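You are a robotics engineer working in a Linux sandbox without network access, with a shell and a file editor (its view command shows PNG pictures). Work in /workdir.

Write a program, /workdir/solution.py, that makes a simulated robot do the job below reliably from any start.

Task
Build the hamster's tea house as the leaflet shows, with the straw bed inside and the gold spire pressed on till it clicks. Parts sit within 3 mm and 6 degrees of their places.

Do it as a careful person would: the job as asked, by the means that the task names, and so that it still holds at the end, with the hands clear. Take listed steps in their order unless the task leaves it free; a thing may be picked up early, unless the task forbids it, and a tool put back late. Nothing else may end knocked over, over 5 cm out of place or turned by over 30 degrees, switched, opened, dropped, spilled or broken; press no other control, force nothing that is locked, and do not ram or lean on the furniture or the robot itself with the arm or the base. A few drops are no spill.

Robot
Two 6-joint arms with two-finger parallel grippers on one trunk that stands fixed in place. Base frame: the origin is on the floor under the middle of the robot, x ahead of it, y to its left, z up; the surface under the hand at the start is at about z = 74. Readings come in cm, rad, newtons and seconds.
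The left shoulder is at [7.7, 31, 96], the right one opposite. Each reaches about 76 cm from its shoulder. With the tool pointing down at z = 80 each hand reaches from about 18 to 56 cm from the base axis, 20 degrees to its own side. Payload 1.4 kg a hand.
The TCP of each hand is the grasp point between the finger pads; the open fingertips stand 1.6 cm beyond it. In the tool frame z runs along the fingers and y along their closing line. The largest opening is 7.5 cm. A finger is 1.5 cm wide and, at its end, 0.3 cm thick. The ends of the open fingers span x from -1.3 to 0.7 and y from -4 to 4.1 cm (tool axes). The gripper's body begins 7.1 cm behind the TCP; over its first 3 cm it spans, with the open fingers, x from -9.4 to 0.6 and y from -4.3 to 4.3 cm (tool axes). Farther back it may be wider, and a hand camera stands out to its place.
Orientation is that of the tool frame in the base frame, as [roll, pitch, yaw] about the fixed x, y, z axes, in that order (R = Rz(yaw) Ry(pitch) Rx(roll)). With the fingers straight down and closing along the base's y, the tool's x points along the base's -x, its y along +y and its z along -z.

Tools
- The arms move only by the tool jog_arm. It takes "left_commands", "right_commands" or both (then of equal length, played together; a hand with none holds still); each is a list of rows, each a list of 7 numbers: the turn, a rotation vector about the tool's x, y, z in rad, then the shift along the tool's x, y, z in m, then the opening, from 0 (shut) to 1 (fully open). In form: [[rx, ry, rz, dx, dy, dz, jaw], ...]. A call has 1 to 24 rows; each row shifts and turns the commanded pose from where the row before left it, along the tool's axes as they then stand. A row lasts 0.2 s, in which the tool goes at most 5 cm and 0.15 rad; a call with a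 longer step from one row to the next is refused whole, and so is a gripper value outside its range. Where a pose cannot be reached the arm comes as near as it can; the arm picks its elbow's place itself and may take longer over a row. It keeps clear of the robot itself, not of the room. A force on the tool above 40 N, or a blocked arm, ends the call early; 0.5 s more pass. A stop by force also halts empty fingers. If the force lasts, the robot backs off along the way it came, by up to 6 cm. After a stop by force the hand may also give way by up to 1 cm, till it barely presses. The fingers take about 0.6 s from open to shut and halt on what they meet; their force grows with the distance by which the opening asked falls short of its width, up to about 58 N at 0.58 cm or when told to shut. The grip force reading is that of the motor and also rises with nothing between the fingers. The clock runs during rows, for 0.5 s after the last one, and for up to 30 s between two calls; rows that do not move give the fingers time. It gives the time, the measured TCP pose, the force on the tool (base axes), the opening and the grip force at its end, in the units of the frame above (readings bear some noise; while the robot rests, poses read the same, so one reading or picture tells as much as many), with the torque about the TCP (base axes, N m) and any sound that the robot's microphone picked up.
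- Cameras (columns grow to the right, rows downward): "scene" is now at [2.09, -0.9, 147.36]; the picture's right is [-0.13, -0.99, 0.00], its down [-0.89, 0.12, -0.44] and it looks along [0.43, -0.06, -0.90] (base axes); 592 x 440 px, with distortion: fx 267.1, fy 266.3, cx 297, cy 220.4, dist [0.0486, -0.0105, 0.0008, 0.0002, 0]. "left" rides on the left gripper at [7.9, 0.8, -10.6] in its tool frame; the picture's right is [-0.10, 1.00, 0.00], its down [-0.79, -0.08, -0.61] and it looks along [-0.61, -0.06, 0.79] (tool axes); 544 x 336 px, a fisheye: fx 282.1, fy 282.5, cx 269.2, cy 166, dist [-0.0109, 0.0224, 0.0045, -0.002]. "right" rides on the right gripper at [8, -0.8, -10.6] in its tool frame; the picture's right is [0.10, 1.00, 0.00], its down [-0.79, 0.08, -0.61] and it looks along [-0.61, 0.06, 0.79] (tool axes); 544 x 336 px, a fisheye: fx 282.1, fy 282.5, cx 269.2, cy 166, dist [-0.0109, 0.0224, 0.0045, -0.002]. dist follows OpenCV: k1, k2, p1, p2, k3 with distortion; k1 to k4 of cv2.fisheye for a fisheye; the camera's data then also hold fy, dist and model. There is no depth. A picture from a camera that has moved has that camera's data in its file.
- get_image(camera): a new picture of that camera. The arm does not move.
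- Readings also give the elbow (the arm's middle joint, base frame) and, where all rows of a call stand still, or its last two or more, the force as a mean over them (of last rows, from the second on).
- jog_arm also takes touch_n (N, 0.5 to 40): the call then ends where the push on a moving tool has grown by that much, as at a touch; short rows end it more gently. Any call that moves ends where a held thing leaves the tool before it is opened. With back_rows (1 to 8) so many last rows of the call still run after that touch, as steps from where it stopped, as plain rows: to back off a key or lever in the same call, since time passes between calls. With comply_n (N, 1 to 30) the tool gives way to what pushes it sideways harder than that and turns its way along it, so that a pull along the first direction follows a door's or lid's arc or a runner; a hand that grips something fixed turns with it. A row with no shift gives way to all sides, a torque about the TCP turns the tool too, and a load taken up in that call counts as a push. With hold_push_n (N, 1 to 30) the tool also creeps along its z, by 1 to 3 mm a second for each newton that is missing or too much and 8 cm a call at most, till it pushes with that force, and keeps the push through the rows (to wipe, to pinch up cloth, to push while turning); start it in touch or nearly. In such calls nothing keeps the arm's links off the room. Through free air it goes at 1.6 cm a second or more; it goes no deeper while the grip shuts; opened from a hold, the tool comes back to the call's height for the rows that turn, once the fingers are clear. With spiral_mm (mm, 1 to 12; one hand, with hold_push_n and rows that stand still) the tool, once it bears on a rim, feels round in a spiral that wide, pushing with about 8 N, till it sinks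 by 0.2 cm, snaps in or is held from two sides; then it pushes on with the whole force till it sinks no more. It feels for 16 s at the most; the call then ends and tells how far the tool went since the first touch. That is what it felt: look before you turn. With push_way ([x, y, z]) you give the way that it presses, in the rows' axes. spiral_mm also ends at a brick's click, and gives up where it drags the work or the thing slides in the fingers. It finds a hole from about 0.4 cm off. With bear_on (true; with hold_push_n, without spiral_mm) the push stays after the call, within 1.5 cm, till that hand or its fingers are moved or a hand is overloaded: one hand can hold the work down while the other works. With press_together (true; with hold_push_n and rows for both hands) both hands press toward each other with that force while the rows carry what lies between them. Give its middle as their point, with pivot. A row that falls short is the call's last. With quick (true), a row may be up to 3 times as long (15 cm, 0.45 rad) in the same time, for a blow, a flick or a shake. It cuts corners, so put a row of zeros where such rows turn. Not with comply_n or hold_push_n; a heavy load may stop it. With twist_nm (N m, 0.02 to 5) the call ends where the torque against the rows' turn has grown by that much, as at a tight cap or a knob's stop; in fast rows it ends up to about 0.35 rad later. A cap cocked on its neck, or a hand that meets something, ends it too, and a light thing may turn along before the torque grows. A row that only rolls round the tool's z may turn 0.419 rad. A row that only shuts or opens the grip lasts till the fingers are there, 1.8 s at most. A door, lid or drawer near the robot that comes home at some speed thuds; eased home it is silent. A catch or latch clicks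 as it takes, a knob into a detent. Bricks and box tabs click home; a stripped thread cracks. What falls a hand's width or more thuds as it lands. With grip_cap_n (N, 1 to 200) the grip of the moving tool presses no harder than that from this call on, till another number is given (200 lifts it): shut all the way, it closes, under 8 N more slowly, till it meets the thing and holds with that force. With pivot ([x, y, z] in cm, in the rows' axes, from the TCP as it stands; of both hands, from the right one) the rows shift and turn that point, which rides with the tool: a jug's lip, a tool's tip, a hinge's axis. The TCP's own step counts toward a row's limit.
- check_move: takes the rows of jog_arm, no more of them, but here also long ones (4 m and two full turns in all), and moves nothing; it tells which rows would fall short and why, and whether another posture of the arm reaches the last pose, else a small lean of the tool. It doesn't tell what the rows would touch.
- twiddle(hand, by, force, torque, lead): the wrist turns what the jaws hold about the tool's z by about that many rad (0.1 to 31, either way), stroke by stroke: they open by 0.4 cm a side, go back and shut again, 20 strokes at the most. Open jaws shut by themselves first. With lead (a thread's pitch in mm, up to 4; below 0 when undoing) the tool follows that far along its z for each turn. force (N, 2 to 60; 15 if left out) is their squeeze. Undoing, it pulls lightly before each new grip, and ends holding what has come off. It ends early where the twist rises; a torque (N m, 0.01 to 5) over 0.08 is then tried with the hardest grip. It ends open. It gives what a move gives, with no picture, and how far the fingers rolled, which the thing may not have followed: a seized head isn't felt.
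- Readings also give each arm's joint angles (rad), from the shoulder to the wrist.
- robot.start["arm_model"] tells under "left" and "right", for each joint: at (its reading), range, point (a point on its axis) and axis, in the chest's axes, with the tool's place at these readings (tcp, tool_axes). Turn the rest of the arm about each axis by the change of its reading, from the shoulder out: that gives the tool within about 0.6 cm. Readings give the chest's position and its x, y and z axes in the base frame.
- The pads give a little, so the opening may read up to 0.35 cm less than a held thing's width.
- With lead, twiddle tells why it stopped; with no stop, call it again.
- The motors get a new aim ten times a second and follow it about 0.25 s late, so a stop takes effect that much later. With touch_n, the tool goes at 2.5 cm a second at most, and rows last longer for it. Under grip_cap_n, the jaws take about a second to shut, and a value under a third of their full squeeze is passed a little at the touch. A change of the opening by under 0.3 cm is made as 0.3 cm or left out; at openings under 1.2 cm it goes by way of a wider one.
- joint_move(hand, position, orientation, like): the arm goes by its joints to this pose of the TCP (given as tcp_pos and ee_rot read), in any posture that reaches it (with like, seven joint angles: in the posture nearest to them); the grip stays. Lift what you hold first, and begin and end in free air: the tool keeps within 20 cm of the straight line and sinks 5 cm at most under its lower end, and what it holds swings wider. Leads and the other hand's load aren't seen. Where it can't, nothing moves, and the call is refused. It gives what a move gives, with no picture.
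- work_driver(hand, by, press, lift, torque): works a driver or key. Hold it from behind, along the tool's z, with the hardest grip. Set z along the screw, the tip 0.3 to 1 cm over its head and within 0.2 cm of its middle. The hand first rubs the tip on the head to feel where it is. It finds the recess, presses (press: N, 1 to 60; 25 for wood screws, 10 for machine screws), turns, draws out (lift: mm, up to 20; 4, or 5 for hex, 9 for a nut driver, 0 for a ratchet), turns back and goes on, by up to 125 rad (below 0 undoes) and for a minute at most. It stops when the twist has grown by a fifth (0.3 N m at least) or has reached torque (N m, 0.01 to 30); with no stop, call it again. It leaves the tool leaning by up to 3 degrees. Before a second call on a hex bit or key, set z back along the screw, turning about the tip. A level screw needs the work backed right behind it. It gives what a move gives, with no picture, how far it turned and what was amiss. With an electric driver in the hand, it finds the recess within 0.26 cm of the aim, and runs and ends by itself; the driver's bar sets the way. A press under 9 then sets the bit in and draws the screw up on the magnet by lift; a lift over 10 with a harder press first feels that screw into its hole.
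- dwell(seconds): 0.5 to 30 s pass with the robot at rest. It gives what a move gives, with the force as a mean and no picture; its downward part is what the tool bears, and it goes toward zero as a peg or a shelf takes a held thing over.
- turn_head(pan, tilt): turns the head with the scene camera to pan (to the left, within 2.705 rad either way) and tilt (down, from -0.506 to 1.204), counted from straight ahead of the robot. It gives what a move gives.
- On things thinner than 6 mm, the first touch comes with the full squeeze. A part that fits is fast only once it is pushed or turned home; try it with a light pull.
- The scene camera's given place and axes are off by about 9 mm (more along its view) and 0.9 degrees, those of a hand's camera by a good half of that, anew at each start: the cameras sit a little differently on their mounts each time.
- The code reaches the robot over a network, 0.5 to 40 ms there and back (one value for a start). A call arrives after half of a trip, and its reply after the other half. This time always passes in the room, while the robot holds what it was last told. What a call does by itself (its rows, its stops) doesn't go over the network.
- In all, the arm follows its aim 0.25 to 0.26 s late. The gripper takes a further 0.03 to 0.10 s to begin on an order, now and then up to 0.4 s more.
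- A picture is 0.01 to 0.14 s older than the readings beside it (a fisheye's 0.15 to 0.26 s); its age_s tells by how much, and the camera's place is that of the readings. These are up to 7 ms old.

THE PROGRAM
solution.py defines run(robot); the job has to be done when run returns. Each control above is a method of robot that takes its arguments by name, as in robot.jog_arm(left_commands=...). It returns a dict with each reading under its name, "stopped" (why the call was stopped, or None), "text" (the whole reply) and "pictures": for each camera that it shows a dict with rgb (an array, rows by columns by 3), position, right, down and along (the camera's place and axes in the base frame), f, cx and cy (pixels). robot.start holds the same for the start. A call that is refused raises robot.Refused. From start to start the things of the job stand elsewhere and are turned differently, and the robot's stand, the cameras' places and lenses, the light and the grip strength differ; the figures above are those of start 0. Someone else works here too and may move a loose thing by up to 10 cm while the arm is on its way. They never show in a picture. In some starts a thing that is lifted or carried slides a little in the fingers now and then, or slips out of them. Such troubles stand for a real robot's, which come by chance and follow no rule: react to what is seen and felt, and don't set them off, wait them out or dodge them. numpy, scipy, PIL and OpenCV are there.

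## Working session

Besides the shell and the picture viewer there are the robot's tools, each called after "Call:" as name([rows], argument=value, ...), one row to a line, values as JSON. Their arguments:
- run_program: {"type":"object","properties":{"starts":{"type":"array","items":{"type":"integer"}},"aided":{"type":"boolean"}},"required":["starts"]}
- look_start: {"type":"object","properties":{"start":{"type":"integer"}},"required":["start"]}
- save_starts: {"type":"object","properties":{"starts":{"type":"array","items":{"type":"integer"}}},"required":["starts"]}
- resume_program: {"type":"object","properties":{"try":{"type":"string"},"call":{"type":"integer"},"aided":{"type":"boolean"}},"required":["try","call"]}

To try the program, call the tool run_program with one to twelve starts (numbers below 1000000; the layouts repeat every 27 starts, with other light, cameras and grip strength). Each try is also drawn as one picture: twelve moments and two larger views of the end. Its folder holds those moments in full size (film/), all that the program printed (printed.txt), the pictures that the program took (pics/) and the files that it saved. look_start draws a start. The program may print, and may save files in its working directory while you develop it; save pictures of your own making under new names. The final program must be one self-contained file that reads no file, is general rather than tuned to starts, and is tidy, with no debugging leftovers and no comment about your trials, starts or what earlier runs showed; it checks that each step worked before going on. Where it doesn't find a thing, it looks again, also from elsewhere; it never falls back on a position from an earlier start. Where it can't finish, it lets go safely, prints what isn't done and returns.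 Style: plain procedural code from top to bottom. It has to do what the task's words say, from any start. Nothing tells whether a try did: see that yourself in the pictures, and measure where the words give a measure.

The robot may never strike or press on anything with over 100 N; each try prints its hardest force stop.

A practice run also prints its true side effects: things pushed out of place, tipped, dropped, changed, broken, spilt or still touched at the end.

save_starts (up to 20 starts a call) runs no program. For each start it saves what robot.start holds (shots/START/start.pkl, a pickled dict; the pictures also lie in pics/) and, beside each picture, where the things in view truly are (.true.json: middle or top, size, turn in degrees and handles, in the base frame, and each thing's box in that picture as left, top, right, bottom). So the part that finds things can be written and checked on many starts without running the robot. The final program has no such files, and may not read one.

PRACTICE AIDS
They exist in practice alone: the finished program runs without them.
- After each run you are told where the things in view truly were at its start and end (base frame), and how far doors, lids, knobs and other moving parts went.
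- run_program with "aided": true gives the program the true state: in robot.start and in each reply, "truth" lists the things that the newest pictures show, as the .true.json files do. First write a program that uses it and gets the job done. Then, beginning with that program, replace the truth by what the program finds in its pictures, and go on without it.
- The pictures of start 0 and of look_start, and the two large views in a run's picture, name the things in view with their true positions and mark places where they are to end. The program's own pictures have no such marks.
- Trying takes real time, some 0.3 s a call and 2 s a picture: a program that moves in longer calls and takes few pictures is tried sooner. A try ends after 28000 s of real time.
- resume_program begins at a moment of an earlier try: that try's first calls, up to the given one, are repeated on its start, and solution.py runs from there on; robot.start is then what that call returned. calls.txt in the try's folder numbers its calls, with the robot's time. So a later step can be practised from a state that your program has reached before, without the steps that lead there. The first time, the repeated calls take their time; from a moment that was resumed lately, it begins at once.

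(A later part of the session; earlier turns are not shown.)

```bash
cd /workdir && cat src/p5_plan.py
```

```text
# ---------------------------------------------------------------- keeping clear

def balls(arm, q):
    """Middles and radii of balls that cover the arm and its camera; the last four cover the hand."""
    shoulder, elbow, pitch_joint, yaw_joint, t, wrist, R = links(q + bending(q, arm['fault']))
    middles = [*np.linspace(shoulder, elbow, 4), *np.linspace(elbow, pitch_joint, 5)[1:], yaw_joint,
               yaw_joint + 6.5 * wrist[:, 0], t + R @ (arm['eye']['t'] + [0.7, 0, -0.9]), t + R @ [3.5, 0, -12.3],
               *(t + np.array([[-4.4, 0, -12], [-4, 0, -6.5], [-1.5, 0, -3], [0, 0, 0]]) @ R.T)]
    radii = [4.5] * 8 + [4, 4, 2, 1.5, 4, 7, 5, 4]
    return np.array(middles) + arm['foot'] + arm['fault'][6:9], np.array(radii)


def hand_points(arm, q, opening):
    """Balls on the hand (of no size) and round the arm: middles, radii and the berth that each should be given."""
    finger = FINGER_SKIN + opening / 2 * Y
    points = np.vstack([finger, finger * [1, -1, 1], PALM_SKIN])
    R, t = tool_pose(arm, q)
    middles, radii = (values[4:-4] for values in balls(arm, q))
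    return (np.vstack([points @ R.T + t, middles]), np.r_[np.zeros(len(points)), radii],
            np.r_[np.clip(0.22 - 0.07 * points[:, 2], 0, 0.7), np.full(len(radii), 0.7)])


def clearance(points, radii, things):
    """How far each ball stays from the things, up to 3 cm."""
    gaps = np.full(len(points), 3.0)
    for thing in things:
        (R, t), model = world(thing), thing['model']
        local = R.T @ points.T - (t @ R)[:, None]
        near = np.maximum(model['lo'].min(0)[:, None] - local, local - model['hi'].max(0)[:, None]).max(0) < radii + gaps
        if near.any():
            gaps[near] = np.minimum(gaps[near], outside(model, local.T[near]) - radii[near])
    return gaps


def arms_apart(arm, q, other_q=None):
    (a, ra), (b, rb) = balls(arm, q), balls(other(arm), other(arm)['q'] if other_q is None else other_q)
    return (cdist(a, b) - ra[:, None] - rb).min()


def obstacles(*but):
    return [thing for thing in S['things'] + S['room'] if not any(thing is b for b in but)]


def trunk(arm, q):
    """The robot's own body where the arm believes it to be, at these joint readings."""
    R, t = forward(q)
    return node(*chain(tool_pose(arm, q), undo((R, t + arm['foot']))), TRUNK)


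def room_at(arm, q, opening, things):
    """The clearance of the hand, and of what it holds, from these things."""
    points, radii, berth = hand_points(arm, q, opening)
    radii = radii + berth
    if arm['held'] is not None:
        R, t = chain(tool_pose(arm, q), (arm['held']['R'], arm['held']['t']))
        load = arm['held']['kind']['skin'] @ R.T + t
        points, radii = np.vstack([points, load]), np.r_[radii, np.zeros(len(load))]
    return min(clearance(points, radii, things).min(), 2 + clearance(points, radii, [trunk(arm, q)]).min() * 2)


def paced(path, speed):
    """Spreads rows over a path of joint readings, `speed` cm to a row and slower at both ends."""
    path = np.array(path)
    poses = [forward(q) for q in path]
    lengths = [max(np.linalg.norm(b[1] - a[1]), 30 * np.linalg.norm(rotv(b[0] @ a[0].T)), 1e-6) for a, b in zip(poses, poses[1:])]
    along = np.r_[0, np.cumsum(lengths)]
    marks = [along[-1]]
    while marks[-1] > 0:
        marks.append(marks[-1] - min(speed, 0.5 * len(marks), 0.7 + 0.6 * marks[-1]))
    return [np.array([np.interp(mark, along, column) for column in path.T]) for mark in marks[-2::-1]]


def straight(arm, start, end):
    """Joint readings along the straight line between two poses of the tool."""
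    turn = rotv(end[0] @ start[0].T)
    count = int(np.linalg.norm(end[1] - start[1])) + 2
    return [joints_for(arm, (rotm(turn * k) @ start[0], start[1] + (end[1] - start[1]) * k))[0] for k in np.linspace(0, 1, count)]


def glide(arm, goal, speed):
    if joints_for(arm, goal)[1] < 0:
        raise Trouble('the %s arm is too short' % arm['name'])
    if not follow(arm, paced(straight(arm, world(arm['tool']), goal), speed)):
        raise Trouble('the arm was stopped')


def raised(arm, pose, height):
    """Joint readings from a pose up to a height. Where the arm is too short for that, the tool leans outward."""
    path, lean = [], 0.0
    out = unit((pose[1] - arm['foot'] - arm['fault'][6:9]) * [1, 1, 0])
    for z in np.linspace(pose[1][2], max(height, pose[1][2]), int(max(height - pose[1][2], 0) / 1.5) + 2):
        while True:
            q, spare = joints_for(arm, (rotm(np.cross(out, Z) * lean) @ pose[0], np.r_[pose[1][:2], z]))
            if spare > 0.6 or lean > 0.7 or not path:
                break
            lean += 0.04
        path.append(np.clip(q, Q_LOW + 0.03, Q_HIGH - 0.03))
    return path


def rise(arm, height, speed):
    pose = world(arm['tool'])
    if not follow(arm, paced(raised(arm, pose, pose[1][2] + height), speed)):
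        raise Trouble('the arm was stopped')


def route(arm, goal):
    """A path to the goal: up, across at the least height that clears everything well, and down. None if there is none."""
    start, things = world(arm['tool']), obstacles(arm['held'])
    near = np.linalg.norm(goal[1][:2] - start[1][:2]) < 4 and degrees_between(goal[0][:, 0], start[0][:, 0]) < 20
    things += [] if near else [node(model=LOW_AIR)]
    best, lowest = (-9, None), min(start[1][2], goal[1][2])
    for height in np.arange(lowest, 38, 2.0):
        up, down = raised(arm, start, height), raised(arm, goal, height)[::-1]
        across = list(np.linspace(up[-1], down[0], int(np.abs(down[0] - up[-1]).max() / 0.05) + 2))
        room = 2.0
        for q in across[::-1]:
            room = min(room, room_at(arm, q, max(arm['gap'], 7.5 * arm['jaw']), things))
            if room <= best[0]:
                break
        if room > best[0]:
            best = room, up + across + down
        if room >= 2:
            break
    return best[1] if best[0] > 0.7 else None


LOW_AIR = shape([(box(-22, 22, -55, 50, -2, 3.5), ANY)])  # loose parts may lie anywhere in here


def parked(arm):
    return DOWN, arm['foot'] + arm['fault'][6:9] + [20, 15 * arm['side'], 3]


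def crosses(arm, path):
    """Whether a path comes too near to the other arm."""
    return min(arms_apart(arm, q) for q in path) < min(4, arms_apart(arm, arm['q']) - 0.5)


def travel(arm, goal):
    """Takes the tool to a pose in free air; the other arm makes way if it has to."""
    for _ in range(3):
        path = route(arm, goal)
        if path is not None and other(arm)['held'] is None and crosses(arm, path):
            park(other(arm))
        if path is None:
            raise Trouble('there is no free way for the %s hand' % arm['name'])
        if follow(arm, paced(path, 3.5)):
            return anchor(arm)
    arm['barred'].append(goal[1])
    raise Trouble('the %s arm was stopped on its way' % arm['name'])


def park(arm):
    if np.linalg.norm(arm['tool']['t'] - parked(arm)[1]) > 3:
        path = route(arm, parked(arm))
        if path is None or not follow(arm, paced(path, 3.5)):
            raise Trouble('the %s arm cannot withdraw' % arm['name'])


# ---------------------------------------------------------------- choosing grips and viewpoints

HOVER = 2.0  # how high a part is held over the mouth of its seat while the cameras look
FOLDED = 2.28  # with the elbow bent farther than this, the hand may meet its own arm


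def strain(arm, poses, height):
    """How awkward it is for the arm to work at these poses of the tool and at a height over them."""
    q, spare = joints_for(arm, poses)
    spare = np.minimum(spare, joints_for(arm, lifted(poses, height))[1] + 0.35)
    lean = np.degrees(np.arccos(np.clip(-poses[0][..., 2, 2], -1, 1)))
    cost = (np.maximum(lean - 15, 0) / 25) ** 2 + np.maximum(3 - spare, 0) ** 2 / 3 + np.maximum(poses[0][..., 2, 0], -0.2)
    cost += q ** 2 @ [0, 0, 0, 0, 0.1, 0.05] + 20 * np.maximum(q[..., 2] - FOLDED, 0)
    return np.where((spare > 0.9) & (lean < 78), cost, np.inf)


def finger_room(arm, pose, part, width, around):
    """How cramped it is for the hand to come straight down on a part and shut, and the opening that is best for that."""
    path = [joints_for(arm, lifted(pose, height))[0] for height in (0, 1.5, 3, 5)]
    best = np.inf, None
    for slack in (2.2, 1.2, 0.8) + (0.45,) * (part['model'] is SPIRE['model']):
        room, opening = 2.5, min(width + slack, 7.5)
        for q, gap in [(path[0], width + 0.4)] + [(q, opening) for q in path]:
            points, radii, berth = hand_points(arm, q, gap)
            room = min(room, (clearance(points, radii, around) / berth).min(), 3 * room_at(arm, q, gap, []) - 5)
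            if room < 0.45 or clearance(points, radii, [part]).min() < 0.1:
                if gap < opening:
                    return best
                break
        else:
            best = min(best, (0.7 * (2.2 - slack) + 2.5 - room + 6 * max(1 - room, 0), opening))
            if room > 2:
                break
    return best


def grip_options(part, seats):
    """Each way (cost, arm, number of the hold, seat) to hold the part such that an arm reaches it and one of the seats."""
    sort, options = part['kind'], []
    turns, points, _, dislikes = sort['holds']
    poses = chain(world(part), (turns, points))
    for arm in part.get('arms', free_arms()):
        first = strain(arm, poses, 4) + dislikes
        for failed, R in part['failures']:
            first += 2 * (failed is arm) * ((poses[0] * R).sum((1, 2)) > 2.8)
        numbers = np.flatnonzero(first < np.inf)
        for seat in seats:
            poses_there = chain(seat, (turns[numbers], points[numbers]))
            costs = first[numbers] + strain(arm, poses_there, seat[2] + HOVER) + 0.8 * seat[3]
            if sort is SPIRE and seat[2]:
                costs[poses_there[0][:, 2, 2] > -0.76] = np.inf  # too oblique for pressing
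            options += [(cost, arm, number, seat) for cost, number in zip(costs, numbers) if cost < np.inf]
    return sorted(options, key=lambda option: option[0])


def plan_grip(part, seats, worst, known):
    """The best grip with room for the fingers at both ends: `hold` is the tool's pose in the part's frame.
    The room that has been worked out for holds of the part as it lies is kept in `known`."""
    sort, best, around = part['kind'], None, obstacles(part, part.get('for'))
    for cost, arm, number, seat in grip_options(part, seats)[:1500]:
        if cost >= worst:
            break
        R, point, width, _ = (column[number] for column in sort['holds'])
        for bite in sort['bites']:
            hold, key = (R, point - (FINGER_END - bite) * R[:, 2]), (arm['name'], number, bite)
            if key not in known:
                known[key] = finger_room(arm, chain(world(part), hold), part, width, around)
            total = cost + known[key][0] + 1.5 * (1 - bite / sort['bites'][0])
            if total < worst:
                total += 0.6 * finger_room(arm, chain(seat, hold), node(*seat[:2], sort['model']), width, around)[0]
            if total < worst:
                worst = total
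                best = dict(arm=arm, hold=hold, point=point, width=width, opening=known[key][1], seat=seat, cost=total)
    return best


def seats_at(sort, pose, depth, drop=0.0):
    """A seat is a pose to let the part go in, how deep it has gone in by then, and how far it has yet to slide down.
    These are all that look alike."""
    return [(pose[0] @ rz(2 * np.pi * k / sort['turns']), pose[1] + drop * Z, depth - drop, drop) for k in range(sort['turns'])]


def any_grip(part, worst=np.inf):
    """The best grip on a part as it lies, wherever it is to go."""
    return plan_grip(part, seats_at(part['kind'], world(part), 0)[:1], worst, {})


def pointing_down(closing):
    return np.array([np.cross(closing, -Z), closing, -Z]).T


def bearings(part):
    """How the fingertips can bear on a part to draw it clear: their place, their opening, the tool's turns and the way to go.
    They go astride a spire that lies too near an edge, and behind a bed that leans over the mat's."""
    R, t = world(part)
    found = []
    if part['kind'] is SPIRE and R[2, 2] < 0.5:
        body, across = SPIRE['skin'] @ R.T + t, unit(np.cross(R[:, 2], Z))
        way = max((across, -across), key=lambda way: clearance(body + way + 2 * Z, 2 + 0 * body[:, 0], obstacles(part)).sum())
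        turns = [rotm(lean * across) @ pointing_down(side * across) for side in SIGNS for lean in (0, -0.2, 0.2)]
        for opening in (1.1, 0.7):
            height = body[:, 2].min() + 0.65 + np.sqrt(0.75 ** 2 - (opening / 2) ** 2)
            found.append((np.r_[(t + 0.65 * R[:, 2])[:2], height], opening, turns, way))
    if part['kind'] is BED and R[2, 2] < 0.98:
        uphill = unit(R[:, 2] * [-1, -1, 0])
        turns = [ry(lean) @ pointing_down(rz(k * np.pi / 12)[0]) for k in range(24) for lean in np.arange(0, 0.6, 0.05)]
        for side in [2.2 * s * R[:, 0] for s in SIGNS] + [2.8 * s * R[:, 1] for s in SIGNS]:
            inward = unit(side * [-1, -1, 0])
            for run_up in (1.7, 2.0) if inward @ uphill > 0.45 else ():
                tips = t + 0.3 * R[:, 2] + side - run_up * inward + 0.6 * unit(uphill - (inward @ uphill) * inward)
                found.append((tips, 0.4, turns, inward * (run_up - 0.8 + 1.4 / (inward @ uphill)) + (0.3 - tips[2]) * Z))
    return found


def drawn(pose, way):
    """The tool's pose when its fingertips have gone this way, by a swing under the palm."""
    R = rotm(np.cross(way, Z) / 10) @ pose[0]
    return R, pose[1] + way + FINGER_END * (pose[0] - R)[:, 2]


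def plan_draw(part):
    """The easiest of the bearings that leaves the hand room all the way, or None."""
    def fits(arm, path, things):
        least = 0.5 if part['kind'] is BED else 2 if opening > 1 else 0.1
        return all((clearance(points, radii, things) / berth).min() > least and room_at(arm, q, opening, []) > 2
                   for q in path for points, radii, berth in [hand_points(arm, q, opening)])

    for tips, opening, turns, way in bearings(part):
        options = [(strain(arm, (R, tips), 4) + 100 * (1 + R[2, 2]), arm, (R, tips - FINGER_END * R[:, 2]))
                   for arm in free_arms() for R in turns]
        for cost, arm, pose in sorted((option for option in options if option[0] < np.inf), key=lambda option: option[0]):
            if (fits(arm, straight(arm, pose, lifted(pose, 4)), obstacles() if part['kind'] is BED else obstacles(part))
                    and fits(arm, straight(arm, pose, drawn(pose, way)), obstacles(part))):
                return dict(arm=arm, hold=chain(undo(world(part)), pose), opening=opening, way=way, cost=cost, seat=world(part))
    return None


def on_mat(sort, R, spot):
    """The pose of a part that is turned so and touches the mat, with its middle over a spot."""
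    t = spot - R @ sort['middle']
    return R, t - (sort['model']['points'] @ R[2] + t[2]).min() * Z


def stations(part):
    """Where a part can be set down to be gripped anew: the pose that it then has, and the seats that lead to it."""
    sort, found = part['kind'], []
    others = [thing for thing in S['things'] if thing is not part and thing is not part.get('for') and thing['parent'] is None]
    for R, t in sort['holders']:
        if clearance(sort['skin'] + t, 0 * sort['skin'][:, 0], others[2:]).min() > 0.3:
            found.append(((R, t), seats_at(sort, (R, t), 1.0)))
    if found and world(part)[0][2, 2] > 0.9:
        return found
    under, disc = ground(np.zeros(3), 42, others), lathe(*[(r, 0) for r in np.linspace(0.3, sort['radius'] + 0.7, 8)], n=32)
    spots = [np.array([x, y, 0.0]) for x in np.arange(-12, 13, 4) for y in np.arange(-36, 37, 4)]
    spots = [spot for spot in spots if np.abs(under(np.clip(spot + disc, -42, 42))).max() < 0.1]
    spots.sort(key=lambda spot: abs(abs(spot[1]) - 14) + 0.5 * abs(spot[0] + 6))
    for spot in spots[:8] + spots[8:32:4]:
        for face, turns in sort['rests'][:2]:
            for yaw in np.arange(0, 2 * np.pi / turns - 0.01, np.pi / 4):
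                pose = on_mat(sort, rz(yaw) @ face, spot)
                seats = seats_at(sort, pose, 0)
                for tilt in (-sort['rocks'], sort['rocks']) if face is UPRIGHT and sort['rocks'] else ():
                    seats += [(*on_mat(sort, seat[0] @ ry(tilt), spot), 0, 0) for seat in seats[:sort['turns']]]
                found.append((pose, seats))
    return found


def plan_move(part, seats, stops):
    """The first grip of the easiest way to one of the seats, with so many stops at most to grip the part anew.
    For the last stop, places where the part stands upright are tried first."""
    known, ways = {}, []
    best = plan_grip(part, seats, np.inf, known) if stops == 0 else plan_move(part, seats, stops - 1)
    if stops == 0 or (not any_grip(part) if best is None else best['cost'] < 6 or stops > 1):
        return best
    for pose, leading in stations(part):
        there = dict(part, R=pose[0], t=pose[1], failures=[], **{'for': part.get('for', part)})
        first, second = grip_options(part, leading), grip_options(there, seats)
        if first and (second or stops > 1):
            ways.append(((pose[0][2, 2] > 0.9) == (stops > 1), first[0][0] + (second[0][0] if second else 0), there, leading))
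    for _, least, there, leading in sorted(ways, key=lambda way: way[:2])[:24]:
        worst = np.inf if best is None else best['cost'] - 3
        first = plan_grip(part, leading, worst, known) if least < worst else None
        second = first and plan_move(there, seats, stops - 1)
        if second and first['cost'] + second['cost'] < worst:
            best = dict(first, cost=first['cost'] + second['cost'] + 3)
            if stops > 1:
                break
    return best


def looking_at(arm, point, distance, heading, slope):
    """The tool's pose in which its camera sees a point, just clear of the fingertips, from this direction."""
    sight = unit(arm['eye']['R'] @ [0, -0.27, 1])
    R = rz(heading) @ ry(slope - np.arctan2(sight[2], -sight[0])) @ DOWN
    return R, point - R @ (arm['eye']['t'] + distance * sight)


def viewpoint(arm, points, things, distances, slopes, across=None, other_q=None):
    """A pose from which the hand's camera sees the points well, if need be from across another line of sight."""
    middle, here, options = points.mean(0), world(arm['tool']), []
    for heading in np.radians(np.arange(-135, 136, 15)):
        for slope in np.radians(slopes):
            for distance in distances:
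                pose = looking_at(arm, middle, distance, heading, slope)
                q, spare = joints_for(arm, pose)
                if spare > 1.5 and q[2] < FOLDED and (other_q is None or min(arms_apart(arm, q, o) for o in other_q) > 6):
                    cost = 0.02 * distance + 0.05 * q[5] ** 2 + 0.003 * np.linalg.norm(pose[1] - here[1])
                    cost += 0.3 * abs(slope - np.radians(slopes[0]))
                    cost += sum(np.linalg.norm(pose[1] - barred) < 8 for barred in arm['barred'])
                    cost += 0 if across is None else np.cos(heading - np.arctan2(across[1], across[0])) ** 2
                    options.append((cost, pose, q))
    best, least = None, np.inf
    for cost, pose, q in sorted(options, key=lambda option: option[0]):
        if cost >= least:
            break
        eye = pose[1] + pose[0] @ arm['eye']['t']
        distance = np.linalg.norm(points - eye, axis=1)
        cost += 1.5 * np.mean(cast(things, eye, (points - eye) / distance[:, None])[0] < distance - 0.5)
        if cost < least and room_at(arm, q, 7.5, obstacles() + [node(model=LOW_AIR)]) > 2.2:
            path = [] if other_q is None else route(arm, pose)
            if other_q is None or path is not None and not crosses(arm, path):
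                best, least = pose, cost
    return best
```

```bash
cd /workdir && cat src/p6_see.py src/p7_pick.py
```

```text
# ---------------------------------------------------------------- looking

MAT_COLOUR = np.array([82, 105, 85.0])


def make_view(picture, camera, parent):
    """A picture on a camera's node, scaled so that the lit mat has its usual colour."""
    rgb = picture['rgb'].astype(np.float32)
    soft = cv2.GaussianBlur(rgb, (0, 0), 1.5)[::2, ::2].reshape(-1, 3)
    warm, blue = np.log((soft[:, [0, 2]] + 8) / (soft[:, [1]] + 8)).T
    mat = soft[(warm < -0.1) & (np.abs(blue + 0.2) < 0.25) & (soft[:, 1] > 28)]
    if len(mat) > 600:
        S['gain'][camera] = MAT_COLOUR / np.median(mat[mat[:, 1] >= np.median(mat[:, 1])], axis=0)
    rgb *= S['gain'].get(camera, 1)
    lens, maps = {key: picture.get(key) for key in ('f', 'fy', 'cx', 'cy', 'dist', 'model')}, colour_maps(rgb)
    if S['parts']['spire'][0]['parent'] is not None:  # the spire mirrors the fingers that hold it
        maps[GOLD] = np.maximum(maps[GOLD], maps[HAND])
    return dict(node(parent=parent), lens=lens, rgb=rgb, maps=maps)


def take_view(camera, parent):
    return make_view(S['robot'].get_image(camera=camera)['pictures'][camera], camera, parent)


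def sights():
    """All that can be seen or can hide something."""
    return S['things'] + S['room'][:1] + [piece for arm in S['arms'] for piece in arm['fingers'] + arm['body']]


def landmarks():
    return [thing for thing in S['things'] if thing['fixed']]


def share_met(lines, things, wanted):
    """The share of these things' outlines that lay on edges of the pictures."""
    if lines is None:
        return 0.0
    numbers = [k for k, thing in enumerate(things) if any(thing is w for w in wanted)]
    mine = np.isin(lines['number'], numbers) & lines['clear']
    return lines['met'][mine].sum() / (mine.sum() + 3)


def calibrate(arm, views):
    """Finds how the camera sits on its hand, from the fingers' outlines. Tells how well they fit."""
    eye, pieces = arm['eye'], arm['fingers'] + arm['body']
    R, t, best = eye['R'], eye['t'], (-1, None)
    for offset in [(0, 0, 0)] + [(x, y, z) for x, y in ((0, 0), (0, 0.6), (0, -0.6), (0.6, 0), (-0.6, 0)) for z in (0.9, -0.9)]:
        eye['R'], eye['t'] = R, t + R @ offset
        loosen(eye, leeway(0.45, 0.6), eye['t'])
        lines = fit([(view, pieces, arm['fingers']) for view in views], [eye], 24)
        share = share_met(lines, pieces, pieces)
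        log('mount', arm['name'], offset, share, eye['t'] - t, rotv(eye['R'] @ R.T) * 57)  #D
        if share > best[0]:
            best = share, dict(eye)
        if share > 0.78:
            break
    eye.update(best[1])
    snap(views, lines, 'mount')  #D
    return best[0]


def fit_widening(mover, views, wanted, spread, pivot, reach, spacing, widths=(1, 1.6, 2.5, 4)):
    """Moves a thing, or a camera's carrier, till the wanted things fit the pictures, searching wider while they fit poorly."""
    things, start, best = sights(), (mover['R'], mover['t']), (-1, None)
    for wider in widths:
        mover['R'], mover['t'] = start
        loosen(mover, wider * spread, pivot)
        share = share_met(fit([(view, things, wanted) for view in views], [mover], min(int(wider * reach), 70), spacing), things, wanted)
        log('    widen', len(wanted), wider, reach, share, mover['step'])  #D
        if share > best[0] + 0.07:
            best = share, dict(mover)
        if share > 0.6:
            break
    mover.update(best[1])
    return best[0]


def find_board(picture):
    """The board's pose in the robot's frame, from a picture of the scene camera, whose node is put in place too."""
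    camera = S['scene']
    camera['R'], camera['t'] = read = camera_pose(picture)
    view = make_view(picture, 'scene', camera)
    flat = np.stack(np.meshgrid(np.arange(0, 100, 0.5), np.arange(-90, 90, 0.5), [MAT_HEIGHT]), -1)[:, :, 0]
    most = 0
    for yaw in np.radians(np.arange(-20, 21, 2)):
        pixels = project(view, flat @ rz(yaw).T)
        green = lookup(view['maps'][GREEN], pixels) * inside(view, pixels)
        green = cv2.GaussianBlur(cv2.blur(green, (int(4 * MAT[0]), int(4 * MAT[1]))), (0, 0), 2)
        if green.max() > most:
            most, board = green.max(), (rz(yaw), rz(yaw) @ flat.reshape(-1, 3)[green.argmax()])
    if most < 0.2:
        return None
    camera['R'], camera['t'] = chain(undo(board), read)
    share = fit_widening(camera, [view], landmarks(), leeway(1.2, 1.2), np.zeros(3), 8, 5)
    log('board', most, share, show(board))  #D
    R, t = chain(read, undo(world(camera)))
    sight = t - read[1]
    return (rz(rotv(R)[2]), t + sight * (MAT_HEIGHT - t[2]) / sight[2]) if share > 0.35 else None


def scene_view():
    view = take_view('scene', S['scene'])
    fit([(view, sights(), landmarks())], [loosen(S['scene'], leeway(0.1, 0.1), np.zeros(3))], 4)
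    return view


def find_leaflet(view):
    """The space to keep out of behind the mat: the leaflet's if that shows, else all where it might stand."""
    leaflet = node(t=(19.5, 0, TABLE_TOP), model=LEAFLET)
    things = sights() + [leaflet]
    lines = fit([(view, things, [leaflet])], [loosen(leaflet, leeway((3, 5, 0.01), (0.1, 0.1, 8)), leaflet['t'])], 40, 3)
    log('leaflet', share_met(lines, things, [leaflet]), show(world(leaflet)))  #D
    if share_met(lines, things, [leaflet]) > 0.35:
        return node(*world(leaflet), leaflet_space(22.5))
    return node(t=(15.5, 0, TABLE_TOP), model=leaflet_space(36))


def hand_view(arm):
    """A picture from a hand at rest, with the hand fitted to the landmarks."""
    view = take_view(arm['name'], arm['eye'])
    spread = np.linalg.cholesky(uncertainty(arm)[2])
    blur = view['lens']['f'] * (np.linalg.norm(spread[:3]) / 25 + np.linalg.norm(spread[3:]))
    view['share'] = fit_widening(arm['tool'], [view], landmarks(), spread, arm['tool']['t'], np.clip(1.5 * blur, 8, 50), 5)
    return view


def look(arms, part=None, spread=None, pivot=None, reach=12):
    """Finds where these hands truly are, and fits a part within its spread. Gives the views and how well the part fits."""
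    rest(arms[0], 3)
    views, things, share = [hand_view(arm) for arm in arms], sights(), 0.0
    free, wanted = [arm['tool'] for arm in arms], [mark for mark in landmarks() if mark is not part]
    if part is not None:
        fit_widening(part, views, [part], spread, pivot, reach, 3, (1, 2.5))
        free, wanted = free + [part], wanted + [part]
    lines = fit([(view, things, wanted) for view in views], free, 4, 3.5)
    snap(views, lines)  #D
    if part is not None:
        share = share_met(lines, things, [part])
    log('look', [(a['name'], round(v['share'], 2), difference(world(a['tool']), tool_pose(a, a['q'])) * [1, 1, 1, 57, 57, 57]) for a, v in zip(arms, views)])  #D
    if part is not None: log('  part', part['kind']['name'], share, part['prior'][3] @ part['step'] * [1, 1, 1, 57, 57, 57], show(world(part)))  #D
    for arm, view in zip(arms, views):
        if view['share'] > 0.3:
            learn(arm)
    return views, share


# ---------------------------------------------------------------- finding loose parts

def middle_of(part):
    R, t = world(part)
    return t + R @ part['kind']['middle']


def ground(centre, radius, things):
    """A function that gives the height of the surface under points near the centre."""
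    steps = np.arange(-radius, radius + 0.2, 0.2)
    eye = np.r_[centre[:2], 600]
    rays = np.stack(np.meshgrid(steps, steps, [-600], indexing='ij'), -1).reshape(-1, 3)
    rays /= np.linalg.norm(rays, axis=1)[:, None]
    heights = np.maximum(600 + cast(things, eye, rays)[0] * rays[:, 2], TABLE_TOP).reshape(len(steps), -1)
    return lambda points: heights[tuple(np.clip(np.round((points[:, :2] - centre[:2] + radius) / 0.2), 0, len(steps) - 1).astype(int).T)]


def stray_colour(view, sort, things):
    """A map of the pixels in the part's own colour that no known thing accounts for."""
    own = view['maps'][sort['colour']]
    pixels = np.stack(np.meshgrid(np.arange(0, own.shape[1], 2), np.arange(0, own.shape[0], 2)), -1)
    colour = cast(things, world(view)[1], rays_of(view, pixels.reshape(-1, 2)))[1].reshape(pixels.shape[:2])
    alike = (sort['colour'], HAND, STRAW if sort is SPIRE else HAND)
    known = cv2.dilate(np.isin(colour, alike).astype(np.uint8), np.ones((3, 3), np.uint8))
    return own * (1 - cv2.resize(known, own.shape[::-1], interpolation=cv2.INTER_NEAREST))


def likely_places(view, sort, stray, count):
    """Places on the table where the stray colour gathers in a patch of the part's size."""
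    flat = np.stack(np.meshgrid(np.arange(-21, 24, 0.25), np.arange(-56, 52, 0.25), [0.5 * sort['middle'][2]]), -1)[:, :, 0]
    pixels = project(view, flat)
    plan = lookup(stray, pixels) * inside(view, pixels, 0)
    size = sort['radius'] / 0.25
    patch = cv2.GaussianBlur(plan, (0, 0), 0.4 * size) - 0.7 * cv2.GaussianBlur(plan, (0, 0), size)
    places = []
    while len(places) < count and patch.max() > 0.04:
        places.append(flat.reshape(-1, 3)[patch.argmax()])
        patch[np.linalg.norm(flat - places[-1], axis=2) < 1.2 * sort['radius']] = 0
    return places


def patch_of(view, sort, stray, place, things):
    """A grid of pixels round a place, with their rays, their colours and how far known things let them see."""
    eye = world(view)[1]
    half = 1.5 * sort['radius'] * view['lens']['f'] / np.linalg.norm(place - eye)
    pixels = project(view, place) + np.stack(np.meshgrid(*[np.linspace(-half, half, 30)] * 2), -1)
    rays, seen = rays_of(view, pixels.reshape(-1, 2)), inside(view, pixels, 0).ravel()
    return dict(eye=eye, rays=rays[seen], far=cast(things, eye, rays[seen])[0], stray=lookup(stray, pixels).ravel()[seen],
                maps=np.array([lookup(one, pixels).ravel()[seen] for one in view['maps']]))


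def overlap(patch, part):
    """How well the part's colours cover those of a patch (0 to 1), and the shift that would centre them."""
    far, colour, _, _ = cast([part], patch['eye'], patch['rays'])
    shown = far < patch['far'] + 0.3
    tinted = np.flatnonzero(shown & (colour != ANY))
    own = shown & (colour == part['kind']['colour'])
    if not own.any() or patch['stray'].sum() < 1:
        return 0.0, np.zeros(3)
    rays = np.array([patch['stray'] @ patch['rays'], patch['rays'][own].sum(0)])
    ends = rays * (middle_of(part) - patch['eye'])[2] / rays[:, 2:]
    return patch['maps'][colour[tinted], tinted].sum() / (len(tinted) + patch['stray'][~own].sum()), ends[0] - ends[1]


def lay(part, R, middle, under, downhill):
    """Lays a part, turned so, on the surface under its middle; over a step it leans till it lies lowest."""
    sort, lowest = part['kind'], np.inf
    for lean in np.arange(0, 0.75 if downhill.any() else 0.01, 0.07):
        leaned = rotm(np.cross(Z, downhill) * lean) @ R
        points = (sort['sole'] - sort['middle']) @ leaned.T + middle
        rise = (under(points) - points[:, 2]).max()
        if rise < lowest - 0.03:
            lowest, part['R'], part['t'] = rise, leaned, middle - leaned @ sort['middle'] + rise * Z


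def resting_spread(part, shift, turn):
    """A part that lies level can only slide and swivel; one that leans over a step is less sure."""
    up = Z @ world(part)[0]
    level = min(abs(degrees_between(up, Z) - degrees_between(Z @ face, Z)) for face, _ in part['kind']['rests']) < 2.5
    return leeway((shift, shift, 0.04 if level else 0.2), (0.7, 0.7, turn) if level else (4, 4, turn))


def guesses(patch, part, place, things):
    """The best matching ways for the part to rest near a place. A spire may lie close beside a step as well as over it."""
    sort, best = part['kind'], []
    under = ground(place, 2 * sort['radius'] + 1, things)
    ring = lathe((0.8 * sort['radius'], 0))
    heights = under(place + ring)
    surfaces = [(under, -unit(heights @ ring) * (np.linalg.norm(heights @ ring) > sort['radius']))]
    if sort is SPIRE and np.ptp(heights) > 0.5:
        surfaces.append((lambda points: heights.min(), np.zeros(3)))
    for surface, downhill in surfaces:
        for face, turns in sort['rests']:
            found = []
            for yaw in np.arange(0, 2 * np.pi / turns - 0.01, np.pi / 12):
                middle = place
                for _ in range(3):
                    lay(part, rz(yaw) @ face, middle, surface, downhill)
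                    match, shift = overlap(patch, part)
                    found.append((match, part['R'], part['t']))
                    middle = middle + shift * min(1, 0.5 * sort['radius'] / (np.linalg.norm(shift) + 1e-6))
                found[-3:] = [max(found[-3:], key=lambda guess: guess[0])]
            best += sorted(found, key=lambda guess: -guess[0])[:max(4 // len(sort['rests']), 2)]
    return sorted(best, key=lambda guess: -guess[0])


def find_in(view, part, earlier):
    """Looks for a part all over a picture and leaves it at the best match, or as it was if that is nearly as good.
    Its edges have to fit the earlier views too. Tells how good the match is (0 to 1)."""
    sort, things = part['kind'], [thing for thing in sights() if thing is not part]
    solid = [thing for thing in S['things'] if thing is not part and thing['parent'] is None]
    stray, before = stray_colour(view, sort, things), dict(part)
    best = 0.0, part['R'], part['t']
    for place in likely_places(view, sort, stray, 3):
        patch = patch_of(view, sort, stray, place, things)
        tries = [(overlap(patch, before)[0], *world(before))] + guesses(patch, part, place, solid)
        for number, (first, part['R'], part['t']) in enumerate(tries):
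            if first > 0.2 and first > 0.6 * best[0]:
                loosen(part, resting_spread(part, 0.5, 8), middle_of(part))
                reach = int(np.clip(view['lens']['f'] / np.linalg.norm(place - patch['eye']), 6, 16))
                lines = fit([(one, things + [part], [part]) for one in (view, *earlier)], [part], reach, 2.5)
                merit = (overlap(patch, part)[0] + share_met(lines, things + [part], [part])) / 2 + 0.05 * (number == 0)
                log('    guess', sort['name'], place, first, merit, show(world(part)))  #D
                if merit > best[0]:
                    best = merit, part['R'], part['t']
    merit, part['R'], part['t'] = best
    if sort is STOREY:  # its ends look alike: the top is where it was before, or else where toppling off the mat takes it
        outward = unit(part['t'] - np.clip(part['t'], (4 - MAT[0], 4 - MAT[1], -9), (MAT[0] - 4, MAT[1] - 4, 9)))
        if part['R'][:, 2] @ (before['R'][:, 2] + 0.5 * outward) < 0:
            part['R'], part['t'] = chain(world(part), (DOWN, 2 * sort['middle']))
    log('find', sort['name'], merit, show(world(part)))  #D
    return merit


# ---------------------------------------------------------------- picking up

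def spot(view, part, least=0.4, earlier=()):
    """Takes a part's place from a picture, if it shows there."""
    before = part['R'], part['t']
    if find_in(view, part, earlier) > least:
        part['fixed'], part['lost'] = False, False
        return True
    part['R'], part['t'] = before
    return False


def view_of(part, point, slopes=(75, 60, 45), across=None):
    """A view of a point of the table from a free hand, or None. It keeps its place when the hand moves on."""
    for arm in sorted(free_arms(), key=lambda arm: -arm['side'] * point[1]):
        pose = viewpoint(arm, point + lathe((2, 0.5), n=6), obstacles(part), (24, 28, 33), slopes, across)
        if pose is not None and route(arm, pose) is not None:
            travel(arm, pose)
            set_jaws(arm, 7.5)
            view = look([arm])[0][0]
            attach(view, None)
            return view
    return None


def glance(part, point, again=True):
    """Looks for a part near a point; one that shows only at the picture's side gets a second look."""
    view = view_of(part, point)
    if view is None or not spot(view, part, 0.45):
        return False
    return not again or np.linalg.norm(middle_of(part) - point) < 7 or glance(part, middle_of(part), False)


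def size_up(part):
    """Looks at a lying spire from its side and from above: one line of sight does not tell whether its tip is down."""
    views = [view_of(part, middle_of(part), slopes, part['R'][:, 2]) for slopes in ((25, 35, 45), (85, 75, 65))]
    return None not in views and spot(views[1], part, 0.45, views[:1])


def locate(part):
    """Finds a part anew: the head's camera gives a hint, and the hands' cameras search the table from there."""
    for arm in S['arms']:
        park(arm)
    hint = middle_of(part)
    if spot(scene_view(), part, 0.15) and glance(part, middle_of(part)):
        return
    points = [np.array([x, y, 0.0]) for x in (-12, 11) for y in (-42, -26, -9, 9, 26, 42)]
    for point in [hint * [1, 1, 0]] + sorted(points, key=lambda point: np.linalg.norm(point - hint)):
        if glance(part, point):
            return
    part['lost'] = True
    raise Trouble('the %s is nowhere to be seen' % part['kind']['name'])


def hidden(view, part):
    """Whether other things keep most of a part from a camera."""
    return len(outline(view, sights(), [part])['point']) < 0.25 * len(outline(view, [part], [part])['point'])


def recheck(arm, part, thorough):
    """Looks at a part from the hand over it, and all round it if it is not quite there. Tells whether its place is known."""
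    if part['fixed']:
        views, share = look([arm], part, leeway((0.08, 0.15, 0.03), (1, 3, 2)), part['t'] + 0.5 * Z)
        return share > 0.3 or spot(views[0], part)
    views, share = look([arm], part, resting_spread(part, 0.3, 4), middle_of(part))
    if share > 0.5 and not thorough or hidden(views[0], part):
        return not thorough
    return spot(views[0], part) or share > 0.35


def nearest_turn(part, hold, pose):
    """Renames the part's like sides so that the hold comes nearest to a pose of the tool. Gives the hold's pose."""
    turns = part['kind']['turns']
    part['R'] = max((part['R'] @ rz(2 * np.pi * k / turns) for k in range(turns)), key=lambda R: np.trace(R @ hold[0] @ pose[0].T))
    return chain(world(part), hold)


def lift_neighbour(part, seats):
    """Where a part in its holder is in the way of a loose part, one hand holds it aside. Gives the other hand's grip."""
    waiting = [thing for thing in S['things'][2:] if thing['fixed'] and not thing['built']]
    for neighbour in waiting if not part['fixed'] and len(free_arms()) == 2 else ():
        home = world(neighbour)
        if np.linalg.norm(home[1] - part['t']) < 14:
            neighbour['t'] = home[1] - 50 * Z
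            plan, neighbour['t'] = plan_move(part, seats, 1), home[1]
            if plan is not None:
                neighbour.update(arms=[other(plan['arm'])], holder=seats_at(neighbour['kind'], home, 1.0))
                try:
                    park(pick(neighbour, neighbour['holder']))
                finally:
                    del neighbour['arms']
                return plan
    return None


def approach(part, seats):
    """Brings a hand close over the part and looks, till the part lies as the grip was planned for."""
    for attempt in range(6):
        if part['lost'] or not (attempt or part['fixed'] or any_grip(part)):
            locate(part)
        thorough = not size_up(part) if part['kind'] is SPIRE and part['R'][2, 2] < 0.9 else attempt == 0
        plan = plan_move(part, seats, 2) or plan_draw(part) or lift_neighbour(part, seats)
        if plan is None:
            part['lost'] = not part['fixed']
            raise Trouble('there is no way to grip the ' + part['kind']['name'])
        arm, planned = plan['arm'], chain(world(part), plan['hold'])
        log('plan', arm['name'], plan['cost'], 'open', plan['opening'], 'lean', degrees_between(planned[0][:, 2], -Z), show(planned), 'to', show(plan['seat']), plan['seat'][2:])  #D
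        part['failures'].append((arm, planned[0]))
        set_jaws(arm, plan['opening'])
        travel(arm, lifted(planned, 4))
        for close in (False, True):
            part['lost'] = not recheck(arm, part, thorough and not close)
            pose = nearest_turn(part, plan['hold'], planned)
            moved = difference(pose, planned, FINGER_END * Z)
            if part['lost'] or np.linalg.norm(moved[:3]) > 0.7 or np.linalg.norm(moved[3:]) > 0.15:
                break
            if close:
                return plan
            glide(arm, lifted(pose, 1.8), 1.0)
        if attempt == 0 or not part['lost']:
            part['failures'].pop()
    raise Trouble('the %s does not lie still' % part['kind']['name'])


def grasp(part, plan):
    """Goes down on the part and shuts the fingers, which square it up between them."""
    arm, goal = plan['arm'], chain(world(part), plan['hold'])
    trim(arm, lifted(goal, 1.5), FINGER_END * Z, (0.15, 0.5, 2, 2))
    glide(arm, lifted(goal, 0.4), 0.7)
    trim(arm, goal, FINGER_END * Z, (0.1, 0.1, 1.5, 1.5))
    log('grasp miss', difference(goal, world(arm['tool']), FINGER_END * Z))  #D
    arm['width'] = plan['width']
    set_jaws(arm, 0, grip_cap_n=20 if part['kind'] is BED else 35)
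    log('gap', arm['gap'], 'force', S['reply'][arm['name'] + '_grip_force'])  #D
    if not holding(arm):
        raise Trouble('the fingers have missed the ' + part['kind']['name'])
    part['from'] = (*world(part), part['fixed'])
    attach(part, arm['tool'])
    point = part['R'] @ plan['point'] + part['t']
    part['R'] = rotm(np.cross(part['R'] @ plan['hold'][0][:, 1], Y)) @ part['R']
    part['t'] = point * [1, 0, 1] - part['R'] @ plan['point']
    arm['held'], arm['bound'], part['fixed'] = part, plan['seat'], False


def draw_out(part, plan):
    """Sets the fingertips to a part and draws it a little way."""
    arm, pose, tips = plan['arm'], chain(world(part), plan['hold']), FINGER_END * Z
    trim(arm, lifted(pose, 1.2), tips, (0.07, 0.2, 2, 2))
    trim(arm, lifted(pose, 0.7), tips, (0.1, 0.1, 2, 2))
    trim(arm, lifted(pose, 0.3), tips, (0.07, 0.07, 2, 2))
    trim(arm, pose, tips, (0.12, 0.05, 3, 3), 5)
    log('astride', difference(pose, world(arm['tool']), tips), S['reply'][arm['name'] + '_contact_force'])  #D
    S['robot'].get_image(camera=arm['name'])  #D
    for share in np.linspace(0, 1, 7)[1:] ** 1.5:
        trim(arm, drawn(pose, share * plan['way']), tips, (0.08 + 0.15 * share, 0.08, 3, 3), 4)
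        log('drawn', difference(pose, world(arm['tool']), tips), S['reply'][arm['name'] + '_contact_force'])  #D
        S['robot'].get_image(camera=arm['name'])  #D
    rest(arm)
    rise(arm, 4, 0.5)
    part['t'], part['failures'] = part['t'] + 0.7 * plan['way'], []
    part['lost'] = not recheck(arm, part, True)


def pick(part, seats):
    """Takes a part up. Gives the arm, which is bound for one of the seats or for a place on the way."""
    for _ in range(4):
        plan = approach(part, seats)
        if 'way' not in plan:
            grasp(part, plan)
            rise(plan['arm'], 3.5, 0.5)
            return plan['arm']
        draw_out(part, plan)
    raise Trouble('the %s cannot be drawn clear' % part['kind']['name'])
```

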